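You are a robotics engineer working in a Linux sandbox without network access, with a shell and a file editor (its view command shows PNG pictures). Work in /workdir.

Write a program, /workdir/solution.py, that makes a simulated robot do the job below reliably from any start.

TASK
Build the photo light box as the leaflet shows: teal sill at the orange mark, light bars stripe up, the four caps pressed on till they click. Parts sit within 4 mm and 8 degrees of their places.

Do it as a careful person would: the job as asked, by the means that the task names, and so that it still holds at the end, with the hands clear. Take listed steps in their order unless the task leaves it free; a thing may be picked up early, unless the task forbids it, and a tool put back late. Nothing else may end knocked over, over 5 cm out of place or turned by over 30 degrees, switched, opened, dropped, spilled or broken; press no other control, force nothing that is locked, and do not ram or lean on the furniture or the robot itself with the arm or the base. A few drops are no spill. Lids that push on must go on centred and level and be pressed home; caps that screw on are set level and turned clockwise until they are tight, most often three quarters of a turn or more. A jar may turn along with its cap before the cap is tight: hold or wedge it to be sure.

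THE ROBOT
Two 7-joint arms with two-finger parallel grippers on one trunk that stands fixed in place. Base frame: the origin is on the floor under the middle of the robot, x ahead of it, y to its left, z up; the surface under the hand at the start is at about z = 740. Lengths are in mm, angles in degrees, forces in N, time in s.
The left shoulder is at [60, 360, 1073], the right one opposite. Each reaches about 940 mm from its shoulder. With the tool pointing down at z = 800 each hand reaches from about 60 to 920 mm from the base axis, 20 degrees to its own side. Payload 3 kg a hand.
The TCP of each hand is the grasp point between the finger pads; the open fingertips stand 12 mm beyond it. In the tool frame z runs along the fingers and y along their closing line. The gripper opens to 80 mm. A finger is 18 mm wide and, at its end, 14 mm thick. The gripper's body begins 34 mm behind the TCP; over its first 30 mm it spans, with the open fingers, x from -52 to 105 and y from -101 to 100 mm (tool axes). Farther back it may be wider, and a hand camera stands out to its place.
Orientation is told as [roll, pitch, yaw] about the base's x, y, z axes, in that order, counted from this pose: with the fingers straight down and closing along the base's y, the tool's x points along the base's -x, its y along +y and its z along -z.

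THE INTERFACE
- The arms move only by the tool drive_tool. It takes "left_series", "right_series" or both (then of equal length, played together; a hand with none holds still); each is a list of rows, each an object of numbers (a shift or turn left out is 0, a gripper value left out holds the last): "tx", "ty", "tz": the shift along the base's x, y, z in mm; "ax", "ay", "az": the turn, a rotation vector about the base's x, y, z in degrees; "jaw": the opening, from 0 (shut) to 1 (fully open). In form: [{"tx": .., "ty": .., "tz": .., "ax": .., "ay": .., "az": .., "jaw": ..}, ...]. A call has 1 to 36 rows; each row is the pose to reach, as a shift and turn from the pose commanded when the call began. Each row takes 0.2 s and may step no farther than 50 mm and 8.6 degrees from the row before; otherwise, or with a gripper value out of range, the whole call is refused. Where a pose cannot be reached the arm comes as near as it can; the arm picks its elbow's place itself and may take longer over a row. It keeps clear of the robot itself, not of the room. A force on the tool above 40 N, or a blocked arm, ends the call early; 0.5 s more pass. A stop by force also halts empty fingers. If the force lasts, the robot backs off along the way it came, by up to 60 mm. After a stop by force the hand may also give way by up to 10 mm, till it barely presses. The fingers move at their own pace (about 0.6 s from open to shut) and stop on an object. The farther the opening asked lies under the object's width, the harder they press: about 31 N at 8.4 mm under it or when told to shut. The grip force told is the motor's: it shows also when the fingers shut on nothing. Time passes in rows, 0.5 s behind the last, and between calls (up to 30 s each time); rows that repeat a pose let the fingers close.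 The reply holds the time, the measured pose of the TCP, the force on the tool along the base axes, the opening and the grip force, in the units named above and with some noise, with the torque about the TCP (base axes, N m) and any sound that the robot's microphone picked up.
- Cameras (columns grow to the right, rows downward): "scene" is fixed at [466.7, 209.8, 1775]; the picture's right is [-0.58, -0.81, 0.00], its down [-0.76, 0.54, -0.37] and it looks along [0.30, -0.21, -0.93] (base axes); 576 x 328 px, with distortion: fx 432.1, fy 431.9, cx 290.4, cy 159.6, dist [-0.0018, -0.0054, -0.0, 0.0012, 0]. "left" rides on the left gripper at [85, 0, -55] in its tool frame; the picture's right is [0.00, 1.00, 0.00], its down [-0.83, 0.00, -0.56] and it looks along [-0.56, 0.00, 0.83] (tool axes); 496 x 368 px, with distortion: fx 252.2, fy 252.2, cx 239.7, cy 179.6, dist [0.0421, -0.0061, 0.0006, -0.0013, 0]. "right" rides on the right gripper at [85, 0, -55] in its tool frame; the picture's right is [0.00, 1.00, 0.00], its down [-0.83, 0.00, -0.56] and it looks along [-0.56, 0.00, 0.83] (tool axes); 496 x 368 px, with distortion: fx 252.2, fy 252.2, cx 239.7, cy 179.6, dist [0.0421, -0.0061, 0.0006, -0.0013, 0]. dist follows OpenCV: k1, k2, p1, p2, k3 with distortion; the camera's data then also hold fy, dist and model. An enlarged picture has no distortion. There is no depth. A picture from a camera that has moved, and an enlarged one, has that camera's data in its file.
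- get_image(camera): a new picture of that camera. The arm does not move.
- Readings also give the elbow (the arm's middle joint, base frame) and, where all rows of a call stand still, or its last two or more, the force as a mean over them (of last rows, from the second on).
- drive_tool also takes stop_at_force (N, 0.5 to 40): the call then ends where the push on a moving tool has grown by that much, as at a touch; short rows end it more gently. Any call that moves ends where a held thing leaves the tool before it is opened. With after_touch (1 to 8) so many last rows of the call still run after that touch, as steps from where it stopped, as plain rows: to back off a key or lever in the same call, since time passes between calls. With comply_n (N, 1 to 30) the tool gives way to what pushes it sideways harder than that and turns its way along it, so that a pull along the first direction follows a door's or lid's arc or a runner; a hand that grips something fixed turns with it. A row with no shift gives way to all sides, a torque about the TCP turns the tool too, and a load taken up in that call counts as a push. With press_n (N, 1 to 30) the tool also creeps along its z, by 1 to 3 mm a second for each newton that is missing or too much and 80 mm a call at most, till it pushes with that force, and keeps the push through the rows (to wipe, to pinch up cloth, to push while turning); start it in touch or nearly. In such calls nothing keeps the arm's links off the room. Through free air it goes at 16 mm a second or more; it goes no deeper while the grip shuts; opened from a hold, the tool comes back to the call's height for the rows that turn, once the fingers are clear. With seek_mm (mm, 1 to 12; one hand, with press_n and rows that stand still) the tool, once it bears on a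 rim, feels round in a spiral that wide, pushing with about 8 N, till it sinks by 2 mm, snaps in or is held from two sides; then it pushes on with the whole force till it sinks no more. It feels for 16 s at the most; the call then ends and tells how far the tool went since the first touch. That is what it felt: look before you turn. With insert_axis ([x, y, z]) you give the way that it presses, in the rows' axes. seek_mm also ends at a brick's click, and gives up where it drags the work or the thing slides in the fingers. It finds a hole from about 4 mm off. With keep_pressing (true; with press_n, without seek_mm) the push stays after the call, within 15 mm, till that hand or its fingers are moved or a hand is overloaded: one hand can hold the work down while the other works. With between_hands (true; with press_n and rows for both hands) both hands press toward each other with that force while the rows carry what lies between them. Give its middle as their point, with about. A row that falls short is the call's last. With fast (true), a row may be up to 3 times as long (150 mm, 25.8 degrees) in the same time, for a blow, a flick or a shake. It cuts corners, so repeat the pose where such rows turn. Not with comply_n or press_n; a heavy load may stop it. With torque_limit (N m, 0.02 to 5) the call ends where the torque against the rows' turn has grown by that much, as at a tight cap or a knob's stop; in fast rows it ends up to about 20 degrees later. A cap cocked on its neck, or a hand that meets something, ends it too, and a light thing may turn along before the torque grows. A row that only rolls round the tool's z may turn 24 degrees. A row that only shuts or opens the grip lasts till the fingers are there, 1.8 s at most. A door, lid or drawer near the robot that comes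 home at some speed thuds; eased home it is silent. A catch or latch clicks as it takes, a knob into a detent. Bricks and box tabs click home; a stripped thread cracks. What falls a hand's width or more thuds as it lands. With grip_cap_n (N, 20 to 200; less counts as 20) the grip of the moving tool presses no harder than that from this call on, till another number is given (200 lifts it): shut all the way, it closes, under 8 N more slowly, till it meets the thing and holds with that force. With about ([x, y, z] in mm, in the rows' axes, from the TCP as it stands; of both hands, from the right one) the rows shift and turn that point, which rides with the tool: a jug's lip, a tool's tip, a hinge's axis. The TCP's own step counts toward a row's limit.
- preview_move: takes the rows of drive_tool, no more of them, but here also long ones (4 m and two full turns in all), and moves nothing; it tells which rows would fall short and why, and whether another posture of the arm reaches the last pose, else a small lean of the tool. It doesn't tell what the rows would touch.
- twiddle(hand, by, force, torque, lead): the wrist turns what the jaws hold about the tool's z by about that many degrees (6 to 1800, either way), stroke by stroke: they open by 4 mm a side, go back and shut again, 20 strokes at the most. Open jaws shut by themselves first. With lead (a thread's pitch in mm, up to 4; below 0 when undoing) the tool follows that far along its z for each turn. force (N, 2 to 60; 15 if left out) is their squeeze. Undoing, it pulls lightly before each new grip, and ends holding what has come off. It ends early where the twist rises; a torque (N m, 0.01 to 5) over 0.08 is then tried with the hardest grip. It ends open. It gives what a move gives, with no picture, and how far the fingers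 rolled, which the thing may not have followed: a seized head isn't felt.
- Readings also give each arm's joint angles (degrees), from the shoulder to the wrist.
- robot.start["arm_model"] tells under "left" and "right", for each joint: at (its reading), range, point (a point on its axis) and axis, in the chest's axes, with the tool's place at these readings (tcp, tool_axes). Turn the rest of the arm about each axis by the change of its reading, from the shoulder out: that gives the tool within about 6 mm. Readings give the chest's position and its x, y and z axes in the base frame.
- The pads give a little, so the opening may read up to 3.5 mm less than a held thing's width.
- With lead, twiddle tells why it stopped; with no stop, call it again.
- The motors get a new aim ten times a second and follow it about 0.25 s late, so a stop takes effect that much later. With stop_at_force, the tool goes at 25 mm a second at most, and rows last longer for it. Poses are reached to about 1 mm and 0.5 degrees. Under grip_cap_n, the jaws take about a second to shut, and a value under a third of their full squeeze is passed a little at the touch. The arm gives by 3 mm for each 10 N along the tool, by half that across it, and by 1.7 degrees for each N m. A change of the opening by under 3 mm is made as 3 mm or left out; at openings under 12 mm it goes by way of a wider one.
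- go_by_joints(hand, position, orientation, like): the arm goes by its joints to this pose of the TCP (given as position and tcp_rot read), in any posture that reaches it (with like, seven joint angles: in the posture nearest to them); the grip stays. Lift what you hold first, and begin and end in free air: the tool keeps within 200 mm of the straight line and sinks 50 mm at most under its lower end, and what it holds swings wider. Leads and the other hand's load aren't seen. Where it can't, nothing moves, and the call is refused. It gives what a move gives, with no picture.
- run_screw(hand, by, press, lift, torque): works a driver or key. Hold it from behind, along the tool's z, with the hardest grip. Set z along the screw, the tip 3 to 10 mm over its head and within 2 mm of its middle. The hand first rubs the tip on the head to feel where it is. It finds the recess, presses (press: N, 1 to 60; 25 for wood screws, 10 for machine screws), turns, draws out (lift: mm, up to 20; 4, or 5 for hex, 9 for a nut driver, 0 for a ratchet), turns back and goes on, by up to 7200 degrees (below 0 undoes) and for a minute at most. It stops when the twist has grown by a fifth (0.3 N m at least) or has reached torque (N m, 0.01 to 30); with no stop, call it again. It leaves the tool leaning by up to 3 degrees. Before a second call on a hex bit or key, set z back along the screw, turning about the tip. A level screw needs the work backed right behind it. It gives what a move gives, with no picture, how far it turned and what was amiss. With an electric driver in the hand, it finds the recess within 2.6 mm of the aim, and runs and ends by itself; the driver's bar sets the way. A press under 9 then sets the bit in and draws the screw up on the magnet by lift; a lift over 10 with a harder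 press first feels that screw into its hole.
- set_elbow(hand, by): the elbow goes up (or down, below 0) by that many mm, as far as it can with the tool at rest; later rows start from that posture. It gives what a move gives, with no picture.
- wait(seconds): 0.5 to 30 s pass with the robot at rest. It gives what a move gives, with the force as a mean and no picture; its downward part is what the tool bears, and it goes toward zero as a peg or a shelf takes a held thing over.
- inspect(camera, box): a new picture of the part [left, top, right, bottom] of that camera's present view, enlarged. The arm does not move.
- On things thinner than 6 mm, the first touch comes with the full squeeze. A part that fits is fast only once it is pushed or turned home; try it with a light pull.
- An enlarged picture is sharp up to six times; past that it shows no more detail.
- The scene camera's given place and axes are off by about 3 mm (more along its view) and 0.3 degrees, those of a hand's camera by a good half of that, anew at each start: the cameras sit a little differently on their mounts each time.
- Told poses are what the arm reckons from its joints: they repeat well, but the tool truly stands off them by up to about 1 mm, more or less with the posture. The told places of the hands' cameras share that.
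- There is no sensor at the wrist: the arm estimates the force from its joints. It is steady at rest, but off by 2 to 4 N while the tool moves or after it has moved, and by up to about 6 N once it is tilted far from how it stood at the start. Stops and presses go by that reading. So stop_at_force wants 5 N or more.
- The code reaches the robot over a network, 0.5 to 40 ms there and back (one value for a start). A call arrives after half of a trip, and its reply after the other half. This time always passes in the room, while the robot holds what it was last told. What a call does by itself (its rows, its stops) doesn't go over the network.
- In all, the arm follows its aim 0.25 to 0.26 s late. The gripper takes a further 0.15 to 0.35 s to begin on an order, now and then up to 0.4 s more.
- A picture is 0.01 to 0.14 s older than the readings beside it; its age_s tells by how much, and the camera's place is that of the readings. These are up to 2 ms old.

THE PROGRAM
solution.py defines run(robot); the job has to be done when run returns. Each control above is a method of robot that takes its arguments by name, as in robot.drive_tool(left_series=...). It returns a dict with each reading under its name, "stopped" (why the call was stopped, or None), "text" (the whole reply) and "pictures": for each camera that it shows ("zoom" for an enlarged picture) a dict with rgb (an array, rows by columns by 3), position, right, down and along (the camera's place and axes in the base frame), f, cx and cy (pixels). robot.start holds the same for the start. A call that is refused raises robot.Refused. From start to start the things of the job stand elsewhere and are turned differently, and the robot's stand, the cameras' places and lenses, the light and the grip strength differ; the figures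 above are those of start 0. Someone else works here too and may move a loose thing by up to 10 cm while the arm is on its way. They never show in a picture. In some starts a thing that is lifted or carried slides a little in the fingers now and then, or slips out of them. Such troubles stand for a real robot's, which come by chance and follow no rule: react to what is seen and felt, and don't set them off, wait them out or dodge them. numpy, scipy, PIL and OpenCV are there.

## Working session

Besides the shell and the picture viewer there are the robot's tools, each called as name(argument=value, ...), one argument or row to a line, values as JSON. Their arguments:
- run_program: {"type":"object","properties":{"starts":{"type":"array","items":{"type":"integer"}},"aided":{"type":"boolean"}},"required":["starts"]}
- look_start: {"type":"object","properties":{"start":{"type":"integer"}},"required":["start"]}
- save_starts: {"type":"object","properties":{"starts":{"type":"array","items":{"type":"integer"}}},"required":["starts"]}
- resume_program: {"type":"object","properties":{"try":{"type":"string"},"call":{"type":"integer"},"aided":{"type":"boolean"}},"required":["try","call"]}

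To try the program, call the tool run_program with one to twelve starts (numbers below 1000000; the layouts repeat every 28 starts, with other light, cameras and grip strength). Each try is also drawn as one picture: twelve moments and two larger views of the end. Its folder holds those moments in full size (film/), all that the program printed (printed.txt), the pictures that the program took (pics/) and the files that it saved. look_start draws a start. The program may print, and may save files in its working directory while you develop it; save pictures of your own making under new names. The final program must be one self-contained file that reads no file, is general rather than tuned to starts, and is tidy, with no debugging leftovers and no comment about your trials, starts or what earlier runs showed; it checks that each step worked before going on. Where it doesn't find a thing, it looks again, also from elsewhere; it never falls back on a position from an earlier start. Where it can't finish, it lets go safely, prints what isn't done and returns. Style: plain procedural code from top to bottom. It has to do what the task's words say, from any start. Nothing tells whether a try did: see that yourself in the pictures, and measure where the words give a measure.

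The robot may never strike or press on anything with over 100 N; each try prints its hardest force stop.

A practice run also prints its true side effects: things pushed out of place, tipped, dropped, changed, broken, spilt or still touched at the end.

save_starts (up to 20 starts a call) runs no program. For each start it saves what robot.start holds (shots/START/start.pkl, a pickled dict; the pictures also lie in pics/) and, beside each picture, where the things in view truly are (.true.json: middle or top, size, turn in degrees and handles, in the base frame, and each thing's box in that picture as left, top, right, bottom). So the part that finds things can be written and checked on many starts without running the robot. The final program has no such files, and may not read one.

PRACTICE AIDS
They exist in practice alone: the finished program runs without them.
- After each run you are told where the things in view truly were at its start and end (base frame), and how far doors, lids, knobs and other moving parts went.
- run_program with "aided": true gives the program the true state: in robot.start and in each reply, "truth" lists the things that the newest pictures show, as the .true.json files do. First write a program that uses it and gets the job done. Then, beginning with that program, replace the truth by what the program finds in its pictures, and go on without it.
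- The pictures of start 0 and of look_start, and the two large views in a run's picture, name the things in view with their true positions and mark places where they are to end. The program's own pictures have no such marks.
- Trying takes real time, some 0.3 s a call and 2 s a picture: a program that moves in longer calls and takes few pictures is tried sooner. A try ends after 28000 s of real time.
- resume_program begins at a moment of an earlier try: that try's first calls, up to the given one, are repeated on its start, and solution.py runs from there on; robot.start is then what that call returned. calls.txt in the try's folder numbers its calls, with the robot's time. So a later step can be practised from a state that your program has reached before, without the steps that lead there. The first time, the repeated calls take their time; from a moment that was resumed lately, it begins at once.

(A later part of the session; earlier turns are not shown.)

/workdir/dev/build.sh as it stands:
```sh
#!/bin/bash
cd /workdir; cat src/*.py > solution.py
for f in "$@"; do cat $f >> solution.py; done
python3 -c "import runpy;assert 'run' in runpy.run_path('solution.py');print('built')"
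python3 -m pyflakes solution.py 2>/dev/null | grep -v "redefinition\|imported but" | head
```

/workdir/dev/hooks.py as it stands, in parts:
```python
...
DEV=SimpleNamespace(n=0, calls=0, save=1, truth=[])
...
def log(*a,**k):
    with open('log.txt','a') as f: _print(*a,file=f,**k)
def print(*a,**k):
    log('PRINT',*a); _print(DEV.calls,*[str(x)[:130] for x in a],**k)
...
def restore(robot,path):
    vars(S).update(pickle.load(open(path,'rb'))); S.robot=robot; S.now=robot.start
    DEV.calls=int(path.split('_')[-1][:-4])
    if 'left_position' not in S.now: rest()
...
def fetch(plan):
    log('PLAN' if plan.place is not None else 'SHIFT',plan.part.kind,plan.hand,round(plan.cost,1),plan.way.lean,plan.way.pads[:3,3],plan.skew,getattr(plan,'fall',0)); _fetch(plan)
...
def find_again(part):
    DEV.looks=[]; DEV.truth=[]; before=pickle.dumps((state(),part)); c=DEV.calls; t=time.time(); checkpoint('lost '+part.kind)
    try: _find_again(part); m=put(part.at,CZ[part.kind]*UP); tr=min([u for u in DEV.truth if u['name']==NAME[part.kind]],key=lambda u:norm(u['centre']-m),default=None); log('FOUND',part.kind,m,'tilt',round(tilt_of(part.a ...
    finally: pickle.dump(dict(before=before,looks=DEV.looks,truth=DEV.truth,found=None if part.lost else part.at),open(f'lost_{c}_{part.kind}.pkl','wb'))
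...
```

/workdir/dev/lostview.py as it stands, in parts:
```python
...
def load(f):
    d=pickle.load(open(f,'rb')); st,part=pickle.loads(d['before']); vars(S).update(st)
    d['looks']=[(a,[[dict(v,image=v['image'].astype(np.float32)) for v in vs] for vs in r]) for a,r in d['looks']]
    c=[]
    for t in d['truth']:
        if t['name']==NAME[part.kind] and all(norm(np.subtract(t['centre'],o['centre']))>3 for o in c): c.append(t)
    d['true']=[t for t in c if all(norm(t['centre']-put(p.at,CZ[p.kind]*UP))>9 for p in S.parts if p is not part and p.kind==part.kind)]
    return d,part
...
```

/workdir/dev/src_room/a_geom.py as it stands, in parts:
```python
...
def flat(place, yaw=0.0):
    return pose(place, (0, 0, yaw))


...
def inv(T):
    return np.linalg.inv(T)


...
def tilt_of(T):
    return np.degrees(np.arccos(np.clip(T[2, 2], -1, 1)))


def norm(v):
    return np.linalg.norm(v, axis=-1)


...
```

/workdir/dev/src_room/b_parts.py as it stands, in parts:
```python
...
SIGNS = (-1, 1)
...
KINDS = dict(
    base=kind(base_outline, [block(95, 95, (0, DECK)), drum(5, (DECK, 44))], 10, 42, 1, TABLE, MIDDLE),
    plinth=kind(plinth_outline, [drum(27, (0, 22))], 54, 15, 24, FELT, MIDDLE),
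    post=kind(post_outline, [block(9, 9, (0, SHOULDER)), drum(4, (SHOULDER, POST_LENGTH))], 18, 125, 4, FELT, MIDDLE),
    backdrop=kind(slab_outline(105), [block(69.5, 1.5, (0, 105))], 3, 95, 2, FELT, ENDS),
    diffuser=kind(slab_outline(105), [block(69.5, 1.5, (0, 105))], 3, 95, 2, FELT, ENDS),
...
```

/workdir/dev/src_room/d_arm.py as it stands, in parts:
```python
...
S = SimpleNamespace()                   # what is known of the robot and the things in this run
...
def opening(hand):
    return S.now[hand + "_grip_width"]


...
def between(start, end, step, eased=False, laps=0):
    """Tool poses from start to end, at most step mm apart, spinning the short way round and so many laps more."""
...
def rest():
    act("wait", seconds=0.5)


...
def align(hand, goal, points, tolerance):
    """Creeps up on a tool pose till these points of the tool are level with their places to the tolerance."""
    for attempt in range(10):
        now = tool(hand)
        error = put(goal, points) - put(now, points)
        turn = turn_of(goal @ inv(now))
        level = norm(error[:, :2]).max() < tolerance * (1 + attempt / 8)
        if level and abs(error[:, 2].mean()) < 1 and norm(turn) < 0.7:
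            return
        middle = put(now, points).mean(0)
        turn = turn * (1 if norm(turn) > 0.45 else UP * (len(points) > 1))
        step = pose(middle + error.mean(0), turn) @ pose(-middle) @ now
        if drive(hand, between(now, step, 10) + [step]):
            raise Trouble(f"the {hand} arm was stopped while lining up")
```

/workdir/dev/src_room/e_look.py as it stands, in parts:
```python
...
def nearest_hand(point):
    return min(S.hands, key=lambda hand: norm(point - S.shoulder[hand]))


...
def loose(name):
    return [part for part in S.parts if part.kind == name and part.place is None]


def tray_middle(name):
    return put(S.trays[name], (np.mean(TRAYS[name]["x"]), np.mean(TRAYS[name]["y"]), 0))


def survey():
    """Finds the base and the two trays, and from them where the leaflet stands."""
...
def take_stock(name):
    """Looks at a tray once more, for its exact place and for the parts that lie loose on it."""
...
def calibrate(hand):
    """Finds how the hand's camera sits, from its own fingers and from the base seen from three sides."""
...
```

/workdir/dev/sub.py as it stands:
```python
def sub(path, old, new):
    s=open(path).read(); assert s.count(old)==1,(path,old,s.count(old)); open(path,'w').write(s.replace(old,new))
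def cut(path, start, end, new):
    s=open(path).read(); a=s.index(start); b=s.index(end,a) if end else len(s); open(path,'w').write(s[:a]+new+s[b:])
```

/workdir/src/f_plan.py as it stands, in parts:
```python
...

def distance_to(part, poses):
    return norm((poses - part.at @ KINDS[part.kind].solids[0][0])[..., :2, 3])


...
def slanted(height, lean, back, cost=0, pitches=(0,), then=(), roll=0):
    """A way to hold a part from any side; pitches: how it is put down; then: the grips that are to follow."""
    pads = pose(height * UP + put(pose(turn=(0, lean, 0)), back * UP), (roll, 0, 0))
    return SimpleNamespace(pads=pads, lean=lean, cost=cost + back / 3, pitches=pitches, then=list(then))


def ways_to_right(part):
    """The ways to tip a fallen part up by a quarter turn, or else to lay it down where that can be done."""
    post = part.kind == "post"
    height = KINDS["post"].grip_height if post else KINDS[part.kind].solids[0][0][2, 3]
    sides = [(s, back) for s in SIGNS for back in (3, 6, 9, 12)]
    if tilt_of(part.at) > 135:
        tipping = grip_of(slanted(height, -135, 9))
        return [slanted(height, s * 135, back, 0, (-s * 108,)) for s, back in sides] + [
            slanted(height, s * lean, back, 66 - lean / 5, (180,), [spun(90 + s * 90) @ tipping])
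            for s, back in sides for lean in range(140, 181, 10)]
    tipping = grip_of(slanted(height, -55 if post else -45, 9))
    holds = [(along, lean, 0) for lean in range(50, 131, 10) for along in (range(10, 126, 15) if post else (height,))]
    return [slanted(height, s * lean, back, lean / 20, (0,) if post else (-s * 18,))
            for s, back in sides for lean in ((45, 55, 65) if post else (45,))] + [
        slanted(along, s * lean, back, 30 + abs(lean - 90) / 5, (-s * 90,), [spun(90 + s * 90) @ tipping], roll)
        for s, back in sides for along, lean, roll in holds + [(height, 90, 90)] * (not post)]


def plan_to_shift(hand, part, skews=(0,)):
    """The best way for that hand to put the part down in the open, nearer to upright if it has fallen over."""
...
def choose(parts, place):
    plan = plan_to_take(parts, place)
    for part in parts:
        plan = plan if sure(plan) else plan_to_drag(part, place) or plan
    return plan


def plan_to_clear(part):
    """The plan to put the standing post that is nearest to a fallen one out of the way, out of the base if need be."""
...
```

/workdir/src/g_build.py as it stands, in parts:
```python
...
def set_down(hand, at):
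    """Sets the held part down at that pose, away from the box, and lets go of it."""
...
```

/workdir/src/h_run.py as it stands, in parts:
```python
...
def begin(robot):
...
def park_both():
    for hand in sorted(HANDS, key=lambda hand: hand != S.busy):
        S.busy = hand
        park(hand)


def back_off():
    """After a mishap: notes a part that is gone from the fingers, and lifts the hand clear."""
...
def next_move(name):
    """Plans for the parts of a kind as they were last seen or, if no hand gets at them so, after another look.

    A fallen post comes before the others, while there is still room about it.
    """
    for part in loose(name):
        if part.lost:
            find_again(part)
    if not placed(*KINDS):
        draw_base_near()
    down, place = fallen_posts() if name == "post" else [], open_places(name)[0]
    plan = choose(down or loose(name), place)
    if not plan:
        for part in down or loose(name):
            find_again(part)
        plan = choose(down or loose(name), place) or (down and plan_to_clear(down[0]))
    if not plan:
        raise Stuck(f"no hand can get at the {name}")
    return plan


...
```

```bash
cd /workdir && python3 - <<'E'
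exec(open('dev/sub.py').read())
sub('src/h_run.py','''    A fallen post comes before the others, while there is still room about it.
''','''    A part that has dropped onto the base comes before the others; so does a fallen post, while there is room about it.
''')
sub('src/h_run.py','''    plan = choose(down or loose(name), place)
    if not plan:
        for part in down or loose(name):
            find_again(part)
        plan = choose(down or loose(name), place) or (down and plan_to_clear(down[0]))
''','''    parts = down or [part for part in loose(name) if over_base(part)] or loose(name)
    plan = choose(parts, place)
    if not plan:
        for part in parts:
            find_again(part)
        plan = choose(parts, place) or (down and plan_to_clear(down[0]))
''')
sub('src/f_plan.py','''def distance_to(part, poses):''','''def over_base(part):
    return np.abs((inv(S.base.at) @ part.at @ KINDS[part.kind].solids[0][0])[:2, 3]).max() < 95


def distance_to(part, poses):''')
sub('src/d_arm.py','''between(now, step, 10) + [step]):''','''between(now, step, 10) + [step], stop_at_force=18):''')
import pickle
d=pickle.load(open('runs/064_start1014/state_737.pkl','rb'))
for p in d['parts']:
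    if p.kind=='cap': print(p.at[:3,3].round(),p.place is not None)
d['base'].lost=True
pickle.dump(d,open('runs/063_start1014/state_724.pkl','wb'))
E
dev/build.sh dev/hooks.py dev/x8.py; grep -c "" runs/067_start1014/truth.txt; grep -o "corner cap \[[^]]*\]" runs/067_start1014/truth.txt | head -30 | sort | uniq -c
```

```text
[758. -87. 896.] True
[634.  85. 895.] True
[ 792. -197.  748.] False
[783.  61. 895.] True
built
112
      3 corner cap [648.0, -403.0, 757.0]
     26 corner cap [743.0, -150.0, 749.0]
      1 corner cap [743.0, -150.0, 779.0]
```

resume_program(
  try="063_start1014",
  call=724,
  aided=true,
)

```text
start 1014: the program ran to its end; ended at 1641 s after 575 calls; force stops 1, the hardest at 40 N; side effects: none; picture: runs/068_start1014/film.png
truly, at the start (base frame, mm): light box base middle [745.0, -36.0, 762.0], turned 82.0 degrees; show plinth middle [746.0, 156.0, 759.0], turned -93.0 degrees; grooved post middle [895.0, 136.0, 827.0], turned -93.0 degrees; grooved post middle [905.0, -198.0, 827.0], turned -90.0 degrees; grooved post middle [825.0, 140.0, 827.0], turned -93.0 degrees; grooved post middle [835.0, -198.0, 827.0], turned -90.0 degrees; backdrop panel middle [906.0, 303.0, 800.0], turned -93.0 degrees; diffuser panel middle [852.0, 306.0, 800.0], turned -93.0 degrees; diffuser panel middle [797.0, 309.0, 800.0], turned -93.0 degrees; front sill middle [745.0, 312.0, 762.0], turned -93.0 degrees; side rail middle [695.0, 294.0, 760.0], turned -93.0 degrees; light bar middle [697.0, -310.0, 761.0], turned -90.0 degrees; side rail middle [643.0, 296.0, 760.0], turned -93.0 degrees; light bar middle [645.0, -310.0, 761.0], turned -90.0 degrees; diffuser roof middle [862.0, -355.0, 761.0], turned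 -90.0 degrees; corner cap middle [792.0, -197.0, 755.0], turned 179.0 degrees
truly, at the end (base frame, mm): light box base middle [697.0, -2.0, 762.0], turned 80.0 degrees; diffuser panel middle [684.0, -76.0, 824.0], turned -10.0 degrees; diffuser panel middle [711.0, 71.0, 824.0], turned -10.0 degrees; side rail middle [684.0, -76.0, 882.0], turned -10.0 degrees; light bar middle [623.0, 11.0, 891.0], turned -100.0 degrees; side rail middle [710.0, 72.0, 882.0], turned -10.0 degrees; light bar middle [771.0, -15.0, 891.0], turned -100.0 degrees; diffuser roof middle [698.0, -2.0, 894.0], turned 80.0 degrees; corner cap middle [610.0, -63.0, 903.0], turned -163.0 degrees; corner cap middle [758.0, -89.0, 903.0], turned -54.0 degrees; corner cap middle [636.0, 84.0, 903.0], turned 153.0 degrees; corner cap middle [784.0, 59.0, 903.0], turned -160.0 degrees; light box parts board middle [780.0, -310.0, 752.0], turned -90.0 degrees; light box parts board middle [779.0, 255.0, 752.0], turned -94.0 degrees
751 Trying again: the cap is not where it was.
985 Trying again: the cap is not where it was.
1140 Trying again: the roof slipped out of the fingers.
1207 Trying again: the roof slipped out of the fingers.
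1299 END
```

```bash
cd /workdir && grep -v "^  fit\|checkpoint\|PREVIEW\|lowered" runs/068_start1014/log.txt | cut -c1-130 | head -40
```

```text
RESUME (0.0, '/workdir/runs/063_start1014/state_724.pkl', 3, 724)
PLAN cap right 7.0 0 [ 0.  0. 10.] 0 0
PRINT Trying again: the cap is not where it was.
FOUND cap [ 742.38 -150.74  749.58] tilt 90 130s ('err', array([-0.62, -0.74,  0.58]), 90)
SHIFT cap right 38.7 90 [12.  0.  7.] 0 0
  STOP 892 stopped in row 20 (right hand): the force on the tool changed by as much as was asked
FOUND cap [ 712.35 -195.82  757.73] tilt 89 35s ('err', array([-0.65,  0.18,  0.73]), 90)
SHIFT cap right 35.7 -90 [-6.  0.  7.] 0 0
  STOP 940 stopped in row 20 (right hand): the force on the tool changed by as much as was asked
FOUND cap [ 711.56 -207.69  757.21] tilt 89 34s ('err', array([-0.44, -0.69,  0.21]), 90)
SHIFT cap right 8.4 -45 [-8.49  0.   15.49] 0 0
  STOP 984 stopped in row 2 (right hand): the force on the tool passed its limit at 40 N (the readings are from after the stop)
PRINT Trying again: the cap is not where it was.
FOUND cap [ 713.05 -212.73  757.87] tilt 91 36s ('err', array([ 0.05, -0.73,  0.87]), 90)
SHIFT cap right 9.5 -45 [-6.36  0.   13.36] 0 0
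  STOP 1035 stopped in row 20 (right hand): the force on the tool changed by as much as was asked
FOUND cap [ 713.76 -210.57  755.29] tilt 1 34s ('err', array([-0.24, -0.57,  0.29]), 0)
PLAN cap right 7.8 0 [ 0.  0. 10.] 0 0
  STOP 1096 stopped in row 15 (right hand): the force on the tool changed by as much as was asked
  TEXT 1102 heard: snap
PLAN roof right 0.9 -10 [ 0.    0.   21.52] 0 0
  STOP 1140 stopped in row 5 (right hand): the held thing left the tool
PRINT Trying again: the roof slipped out of the fingers.
FOUND roof [ 863.35 -359.56  760.86] tilt 0 14s ('err', array([-0.65,  0.44, -0.14]), 0)
PLAN roof right 1.0 -10 [ 0.    0.   21.52] 0 0
  STOP 1207 stopped in row 8 (right hand): the held thing left the tool
PRINT Trying again: the roof slipped out of the fingers.
FOUND roof [ 863.19 -359.41  761.18] tilt 0 13s ('err', array([-0.81, -0.41,  0.18]), 0)
PLAN roof right 2.7 10 [ 0.    0.   21.52] 0 0
PRINT END
```

```bash
cd /workdir && awk '$1>=975 && $1<=990' runs/068_start1014/joints.txt | cut -c1-190; awk '$1>=975 && $1<=990' runs/068_start1014/truth.txt | cut -c1-200; grep -n "STOP 984" -B6 runs/068_start1014/log.txt | cut -c1-160; awk '$1>=835 && $1<=846' runs/067_start1014/joints.txt | cut -c1-190;  grep -n "not where it was" -B5 runs/067_start1014/log.txt | tail -6| cut -c1-160
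```

```text
976 drive_tool [692.8, -199.5, 1080.3] [0.2, 43.8, -179.9] [6.9, 6.0, 4.1, 123.8, -49.5, 10.5, -123.4] [1.3, 1.0, -0.7] 32.4
977 drive_tool [693.2, -200.0, 864.7] [0.2, 43.8, -179.9] [12.3, 31.2, -2.5, 109.7, -123.5, 7.4, -48.1] [0.5, 0.2, -1.2] 32.4
980 drive_tool [701.4, -207.7, 816.0] [0.0, 41.9, 179.6] [9.6, 38.2, -0.3, 105.1, -126.9, 8.1, -45.4] [1.3, 0.9, -0.4] 32.4
981 drive_tool [701.4, -208.5, 789.4] [-0.3, 42.0, 179.8] [7.2, 41.7, 2.8, 103.3, -132.2, 10.0, -41.6] [0.5, 0.6, -1.0] 32.4
982 drive_tool [702.5, -209.5, 770.6] [-0.2, 42.0, 179.8] [6.1, 44.2, 4.1, 102.0, -134.4, 11.4, -40.0] [1.3, 1.3, -0.1] 32.4
984 drive_tool [701.3, -208.4, 775.5] [-0.2, 42.0, 179.7] [6.4, 43.5, 3.8, 102.6, -133.8, 11.2, -40.3] [-0.4, 0.5, 1.3] 0.0
985 drive_tool [701.3, -208.4, 774.7] [-0.2, 42.0, 179.7] [6.4, 43.6, 3.8, 102.4, -133.9, 11.2, -40.3] [0.8, 1.1, -0.7] 32.0
986 wait [701.3, -208.4, 774.7] [-0.2, 42.0, 179.7] [6.4, 43.6, 3.8, 102.4, -133.9, 11.2, -40.3] [0.8, 1.1, -0.7] 32.0
987 drive_tool [701.7, -208.0, 864.4] [-0.2, 42.0, 179.7] [12.9, 32.5, -5.1, 108.0, -117.6, 4.1, -54.0] [0.9, 1.0, -1.4] 32.0
989 drive_tool [623.4, -230.3, 1080.5] [-3.7, -4.5, 35.7] [7.3, 1.9, 6.2, 116.2, -2.3, 56.4, -20.9] [0.4, 0.3, -0.4] 32.0
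990 drive_tool [611.6, -233.8, 1080.8] [-0.3, 0.1, 13.0] [7.4, 2.8, 5.7, 113.6, -0.7, 63.7, 0.4] [-0.7, 0.2, 0.8] 32.0
978 fit22 tNone held None: light box base [697.0, -2.0, 762.0] 80.0 0; show plinth [697.0, -3.0, 783.0] -118.0 0; grooved post [610.0, -63.0, 825.0] -100.0 0; grooved post [636.0, 84.0, 826.0] -10.0 0
983 fit23 tNone held None: light box base [697.0, -2.0, 762.0] 80.0 0; show plinth [697.0, -3.0, 783.0] -118.0 0; grooved post [610.0, -63.0, 825.0] -100.0 0; grooved post [636.0, 84.0, 826.0] -10.0 0
36-FOUND cap [ 711.56 -207.69  757.21] tilt 89 34s ('err', array([-0.44, -0.69,  0.21]), 90)
37-== checkpoint found cap call 973 t 1226.1
38-SHIFT cap right 8.4 -45 [-8.49  0.   15.49] 0 0
39-  fit22 measure sup 0.80 at [ 718.89 -208.56  758.45] d [-1.7   0.81 -0.31] [ 0.39 -1.68  0.  ]
40-  fit23 measure sup 0.60 at [ 718.92 -208.04  756.76] d [ 1.66 -0.52 -0.11] [-0.04 -0.18 -0.  ]
41-  fit24 measure sup 0.63 at [ 718.85 -208.46  756.63] d [ 1.77 -0.11 -0.05] [-0.   -0.27  0.  ]
42:  STOP 984 stopped in row 2 (right hand): the force on the tool passed its limit at 40 N (the readings are from after the stop)
835 drive_tool [650.2, -395.6, 839.4] [0.2, 45.7, -0.8] [8.7, 57.8, -18.4, 65.6, 10.8, 104.4, -8.9] [-4.2, 0.8, 1.6] 32.4
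838 drive_tool [658.4, -404.4, 815.1] [0.0, 45.1, -0.4] [7.4, 61.7, -18.0, 61.9, 10.6, 103.4, -9.5] [-3.7, 1.4, 1.9] 32.4
839 drive_tool [657.5, -404.4, 789.9] [-0.1, 45.1, 0.1] [7.1, 64.2, -17.5, 61.2, 10.6, 101.6, -9.6] [-4.2, 1.1, 2.1] 32.4
840 drive_tool [658.6, -404.1, 769.6] [-0.1, 45.0, 0.1] [6.6, 66.8, -17.0, 59.2, 10.8, 100.8, -9.3] [-4.2, 0.7, 2.4] 32.4
842 drive_tool [658.6, -403.9, 769.5] [-0.1, 45.0, 0.1] [6.6, 66.8, -17.0, 59.2, 10.8, 100.8, -9.3] [-3.6, 2.3, 2.7] 0.0
843 drive_tool [658.6, -404.0, 769.5] [-0.1, 45.0, 0.1] [6.6, 66.8, -17.0, 59.2, 10.8, 100.8, -9.3] [-3.5, 2.3, 2.6] 32.0
844 wait [658.6, -404.0, 769.5] [-0.1, 45.0, 0.1] [6.6, 66.8, -17.0, 59.2, 10.8, 100.8, -9.3] [-3.6, 2.3, 2.6] 32.0
845 drive_tool [658.3, -404.0, 859.1] [-0.1, 45.1, 0.1] [8.7, 57.8, -19.7, 62.8, 10.4, 106.6, -10.4] [-4.1, 0.7, 2.1] 32.0
26-== checkpoint found cap call 832 t 1016.2
27-SHIFT cap right 8.3 -45 [-8.49  0.   15.49] 0 0
28-  fit16 measure sup 0.79 at [ 640.3  -404.35  759.08] d [-1.91 -0.89 -0.04] [-0.57 -0.24  0.  ]
29-  fit17 measure sup 0.80 at [ 640.53 -403.83  758.69] d [0.39 0.53 0.23] [-0.04  0.03  0.  ]
30-  fit18 measure sup 0.70 at [ 640.33 -404.15  759.57] d [-0.52  0.2   0.02] [ 0.04 -0.14  0.  ]
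31:PRINT Trying again: the cap is not where it was.
```

```bash
cd /workdir && python3 - <<'E'
exec(open('dev/sub.py').read())
sub('src/f_plan.py','''for back in (3, 6, 9, 12)]''','''for back in range(3, 10 if part.kind == "cap" else 13, 3)]''')
E
cat > dev/x14.py <<'E'
DEV.save=1
_wtr=ways_to_right
def job(robot):
    global ways_to_right
    begin(robot); park_both(); survey()
    for h in S.hands: calibrate(h)
    take_stock('bar'); hand=nearest_hand(tray_middle('bar')); part=min(loose('cap'),key=lambda p:norm(p.at[:2,3]))
    def move(tag,ways,skews=(0,)):
        global ways_to_right
        ways_to_right=lambda p:ways; _f=globals()['fallen']; globals()['fallen']=lambda p:True
        try: plan=plan_to_shift(hand,part,skews)
        finally: ways_to_right=_wtr; globals()['fallen']=_f
        if not np.isfinite(plan.cost): print(tag,'no plan'); return
        try:
            fetch(plan); w=opening(hand); set_down(hand,plan.spot); m=(plan.spot@KINDS['cap'].solids[0][0])[:3,3]
        except Trouble as t: print(tag,'FAIL',t); back_off(); w=0; m=np.zeros(3)
        find_again(part); print(tag,'skew',plan.skew,'grip',w,'tilt',round(tilt_of(part.at)),'off',round(norm((part.at@KINDS['cap'].solids[0][0])[:3,3]-m)))
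    def lay():
        for _ in range(3):
            t=tilt_of(part.at)
            if t<50: move('lay',[slanted(7,s*45,9,0,(s*-108+0,)) for s in SIGNS]+[slanted(7,s*45,9,0,(-s*90,)) for s in SIGNS])
            elif t>135: move('lay',_wtr(part))
            else: return
    for tag,pick,skews in [('faces',lambda w:abs(w.pads[1,1])<0.5,(0,)),('faces',lambda w:abs(w.pads[1,1])<0.5,(-20,20)),('faces',lambda w:abs(w.pads[1,1])<0.5,(-40,40)),
                           ('radial',lambda w:abs(w.pads[1,1])>0.5 and w.cost>29,(-20,20)),('radial',lambda w:abs(w.pads[1,1])>0.5 and w.cost>29,(-40,40)),('tip',lambda w:w.cost<29,(-20,20)),('tip',lambda w:w.cost<29,(0,)),('tip',lambda w:w.cost<29,(0,))]:
        lay(); move(tag,[w for w in _wtr(part) if pick(w)],skews)
    park_both()
E
dev/build.sh dev/hooks.py dev/x14.py
```

```text
built
```

run_program(
  starts=[0,9],
  aided=true,
)

```text
start 0: the program ran to its end; ended at 65 s after 69 calls; force stops 0; side effects: none; picture: runs/069_start0/film.png
truly, at the start (base frame, mm): light box base middle [710.0, -37.0, 762.0], turned -98.0 degrees; show plinth middle [743.0, 143.0, 759.0], turned 163.0 degrees; grooved post middle [872.0, 124.0, 827.0], turned -92.0 degrees; grooved post middle [855.0, -198.0, 827.0], turned -90.0 degrees; grooved post middle [802.0, 126.0, 827.0], turned -92.0 degrees; grooved post middle [785.0, -198.0, 827.0], turned -90.0 degrees; backdrop panel middle [880.0, 291.0, 800.0], turned -92.0 degrees; diffuser panel middle [825.0, 293.0, 800.0], turned -92.0 degrees; diffuser panel middle [770.0, 295.0, 800.0], turned -92.0 degrees; front sill middle [718.0, 296.0, 762.0], turned -92.0 degrees; side rail middle [669.0, 277.0, 760.0], turned -92.0 degrees; light bar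 middle [647.0, -310.0, 761.0], turned -90.0 degrees; side rail middle [617.0, 279.0, 760.0], turned -92.0 degrees; light bar middle [595.0, -310.0, 761.0], turned -90.0 degrees; diffuser roof middle [812.0, -355.0, 761.0], turned -90.0 degrees; corner cap middle [772.0, -233.0, 755.0], turned -12.0 degrees
truly, at the end (base frame, mm): light box base middle [710.0, -37.0, 762.0], turned -98.0 degrees; show plinth middle [743.0, 143.0, 759.0], turned 163.0 degrees; grooved post middle [872.0, 124.0, 827.0], turned -92.0 degrees; grooved post middle [855.0, -198.0, 827.0], turned -90.0 degrees; grooved post middle [802.0, 126.0, 827.0], turned -92.0 degrees; grooved post middle [785.0, -198.0, 827.0], turned -90.0 degrees; backdrop panel middle [880.0, 291.0, 800.0], turned -92.0 degrees; diffuser panel middle [825.0, 293.0, 800.0], turned -92.0 degrees; diffuser panel middle [770.0, 295.0, 800.0], turned -92.0 degrees; front sill middle [718.0, 296.0, 762.0], turned -92.0 degrees; side rail middle [669.0, 277.0, 760.0], turned -92.0 degrees; light bar middle [647.0, -310.0, 761.0], turned -90.0 degrees; side rail middle [617.0, 279.0, 760.0], turned -92.0 degrees; light bar middle [595.0, -310.0, 761.0], turned -90.0 degrees; diffuser roof middle [812.0, -355.0, 761.0], turned -90.0 degrees; corner cap middle [772.0, -233.0, 755.0], turned -12.0 degrees
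65 lay no plan
65 lay no plan
65 lay no plan
65 faces no plan
65 lay no plan
65 lay no plan
65 lay no plan
65 faces no plan
65 lay no plan
65 lay no plan
65 lay no plan
65 faces no plan
65 lay no plan
65 lay no plan
65 lay no plan
65 radial no plan
65 lay no plan
65 lay no plan
65 lay no plan
65 radial no plan
65 lay no plan
65 lay no plan
65 lay no plan
65 tip no plan
65 lay no plan
65 lay no plan
65 lay no plan
65 tip no plan
65 lay no plan
65 lay no plan
65 lay no plan
65 tip no plan

start 9: the program ran to its end; ended at 224 s after 180 calls; force stops 0; side effects: none; picture: runs/069_start9/film.png
truly, at the start (base frame, mm): light box base middle [758.0, -90.0, 762.0], turned 88.0 degrees; show plinth middle [591.0, 69.0, 757.0], turned 59.0 degrees; grooved post middle [879.0, 72.0, 827.0], turned -88.0 degrees; grooved post middle [846.0, -251.0, 827.0], turned -91.0 degrees; grooved post middle [809.0, 70.0, 827.0], turned -88.0 degrees; grooved post middle [776.0, -249.0, 827.0], turned -91.0 degrees; backdrop panel middle [875.0, 239.0, 800.0], turned -88.0 degrees; diffuser panel middle [820.0, 237.0, 800.0], turned -88.0 degrees; diffuser panel middle [765.0, 235.0, 800.0], turned -88.0 degrees; front sill middle [713.0, 233.0, 762.0], turned -88.0 degrees; side rail middle [666.0, 210.0, 760.0], turned -88.0 degrees; light bar middle [635.0, -358.0, 761.0], turned -91.0 degrees; side rail middle [614.0, 208.0, 760.0], turned -88.0 degrees; light bar middle [583.0, -356.0, 761.0], turned -91.0 degrees; diffuser roof middle [794.0, -486.0, 757.0], turned -85.0 degrees; corner cap middle [708.0, -292.0, 755.0], turned -91.0 degrees
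truly, at the end (base frame, mm): light box base middle [758.0, -90.0, 762.0], turned 88.0 degrees; show plinth middle [591.0, 69.0, 757.0], turned 59.0 degrees; grooved post middle [879.0, 72.0, 827.0], turned -88.0 degrees; grooved post middle [846.0, -251.0, 827.0], turned -91.0 degrees; grooved post middle [809.0, 70.0, 827.0], turned -88.0 degrees; grooved post middle [776.0, -249.0, 827.0], turned -91.0 degrees; backdrop panel middle [875.0, 239.0, 800.0], turned -88.0 degrees; diffuser panel middle [820.0, 237.0, 800.0], turned -88.0 degrees; diffuser panel middle [765.0, 235.0, 800.0], turned -88.0 degrees; front sill middle [713.0, 233.0, 762.0], turned -88.0 degrees; side rail middle [666.0, 210.0, 760.0], turned -88.0 degrees; light bar middle [635.0, -358.0, 761.0], turned -91.0 degrees; side rail middle [614.0, 208.0, 760.0], turned -88.0 degrees; light bar middle [583.0, -356.0, 761.0], turned -91.0 degrees; diffuser roof middle [794.0, -486.0, 757.0], turned -85.0 degrees; corner cap middle [708.0, -292.0, 755.0], turned -91.0 degrees
75 lay no plan
75 lay no plan
75 lay no plan
75 faces no plan
75 lay no plan
75 lay no plan
75 lay no plan
75 faces no plan
75 lay no plan
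75 lay no plan
75 lay no plan
75 faces no plan
75 lay no plan
75 lay no plan
75 lay no plan
75 radial no plan
75 lay no plan
75 lay no plan
75 lay no plan
75 radial no plan
75 lay no plan
75 lay no plan
75 lay no plan
75 tip no plan
75 lay no plan
75 lay no plan
75 lay no plan
125 tip skew 0 grip 17.2 tilt 0 off 2
125 lay no plan
125 lay no plan
125 lay no plan
176 tip skew 0 grip 17.2 tilt 0 off 3
```

```bash
cd /workdir && python3 - <<'E'
exec(open('dev/sub.py').read())
sub('dev/x14.py','''    begin(robot); park_both(); survey()
    for h in S.hands: calibrate(h)
    take_stock('bar'); hand=nearest_hand(tray_middle('bar')); part=min(loose('cap'),key=lambda p:norm(p.at[:2,3]))
''','''    robot.wait(seconds=0.5); restore(robot,'/workdir/runs/063_start1014/state_724.pkl'); rest(); S.base.lost=False
    hand='right'; part=loose('cap')[0]; part.at=flat((743,-150,740)); find_again(part)
''')
sub('dev/x14.py',"""move('lay',[slanted(7,s*45,9,0,(s*-108+0,)) for s in SIGNS]+[slanted(7,s*45,9,0,(-s*90,)) for s in SIGNS])""","""move('lay',[slanted(7,s*45,9,0,(-s*90,)) for s in SIGNS])""")
sub('dev/x14.py',"""print(tag,'no plan'); return""","""log(tag,'no plan'); return""")
E
dev/build.sh dev/hooks.py dev/x14.py
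```

```text
built
```

resume_program(
  try="063_start1014",
  call=724,
  aided=true,
)

```text
start 1014: the program ran to its end; ended at 1490 s after 433 calls; force stops 0; side effects: none; picture: runs/070_start1014/film.png
truly, at the start (base frame, mm): light box base middle [745.0, -36.0, 762.0], turned 82.0 degrees; show plinth middle [746.0, 156.0, 759.0], turned -93.0 degrees; grooved post middle [895.0, 136.0, 827.0], turned -93.0 degrees; grooved post middle [905.0, -198.0, 827.0], turned -90.0 degrees; grooved post middle [825.0, 140.0, 827.0], turned -93.0 degrees; grooved post middle [835.0, -198.0, 827.0], turned -90.0 degrees; backdrop panel middle [906.0, 303.0, 800.0], turned -93.0 degrees; diffuser panel middle [852.0, 306.0, 800.0], turned -93.0 degrees; diffuser panel middle [797.0, 309.0, 800.0], turned -93.0 degrees; front sill middle [745.0, 312.0, 762.0], turned -93.0 degrees; side rail middle [695.0, 294.0, 760.0], turned -93.0 degrees; light bar middle [697.0, -310.0, 761.0], turned -90.0 degrees; side rail middle [643.0, 296.0, 760.0], turned -93.0 degrees; light bar middle [645.0, -310.0, 761.0], turned -90.0 degrees; diffuser roof middle [862.0, -355.0, 761.0], turned -90.0 degrees; corner cap middle [792.0, -197.0, 755.0], turned 179.0 degrees
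truly, at the end (base frame, mm): light box base middle [697.0, -2.0, 762.0], turned 80.0 degrees; grooved post middle [610.0, -63.0, 825.0], turned -100.0 degrees; diffuser roof middle [862.0, -355.0, 761.0], turned -90.0 degrees; corner cap middle [651.0, -406.0, 755.0], turned -50.0 degrees; light box parts board middle [780.0, -310.0, 752.0], turned -90.0 degrees; light box parts board middle [779.0, 255.0, 752.0], turned -94.0 degrees
805 faces skew 0 grip 13.2 tilt 91 off 2
853 faces skew -20 grip 13.4 tilt 91 off 7
905 faces skew -40 grip 19.2 tilt 92 off 1
954 radial skew 20 grip 19.1 tilt 90 off 10
1003 radial skew 40 grip 19.8 tilt 90 off 3
1056 tip skew 20 grip 16.6 tilt 1 off 2
1104 tip skew 0 grip 16.7 tilt 1 off 3
1152 tip skew 0 grip 16.6 tilt 1 off 3
```

```bash
cd /workdir && cp -r src dev/src_bak11 && cat dev/x7.py && echo "DEV.save=1" > dev/x15.py && dev/build.sh dev/hooks.py dev/x15.py
```

```text
DEV.save=2
built
```

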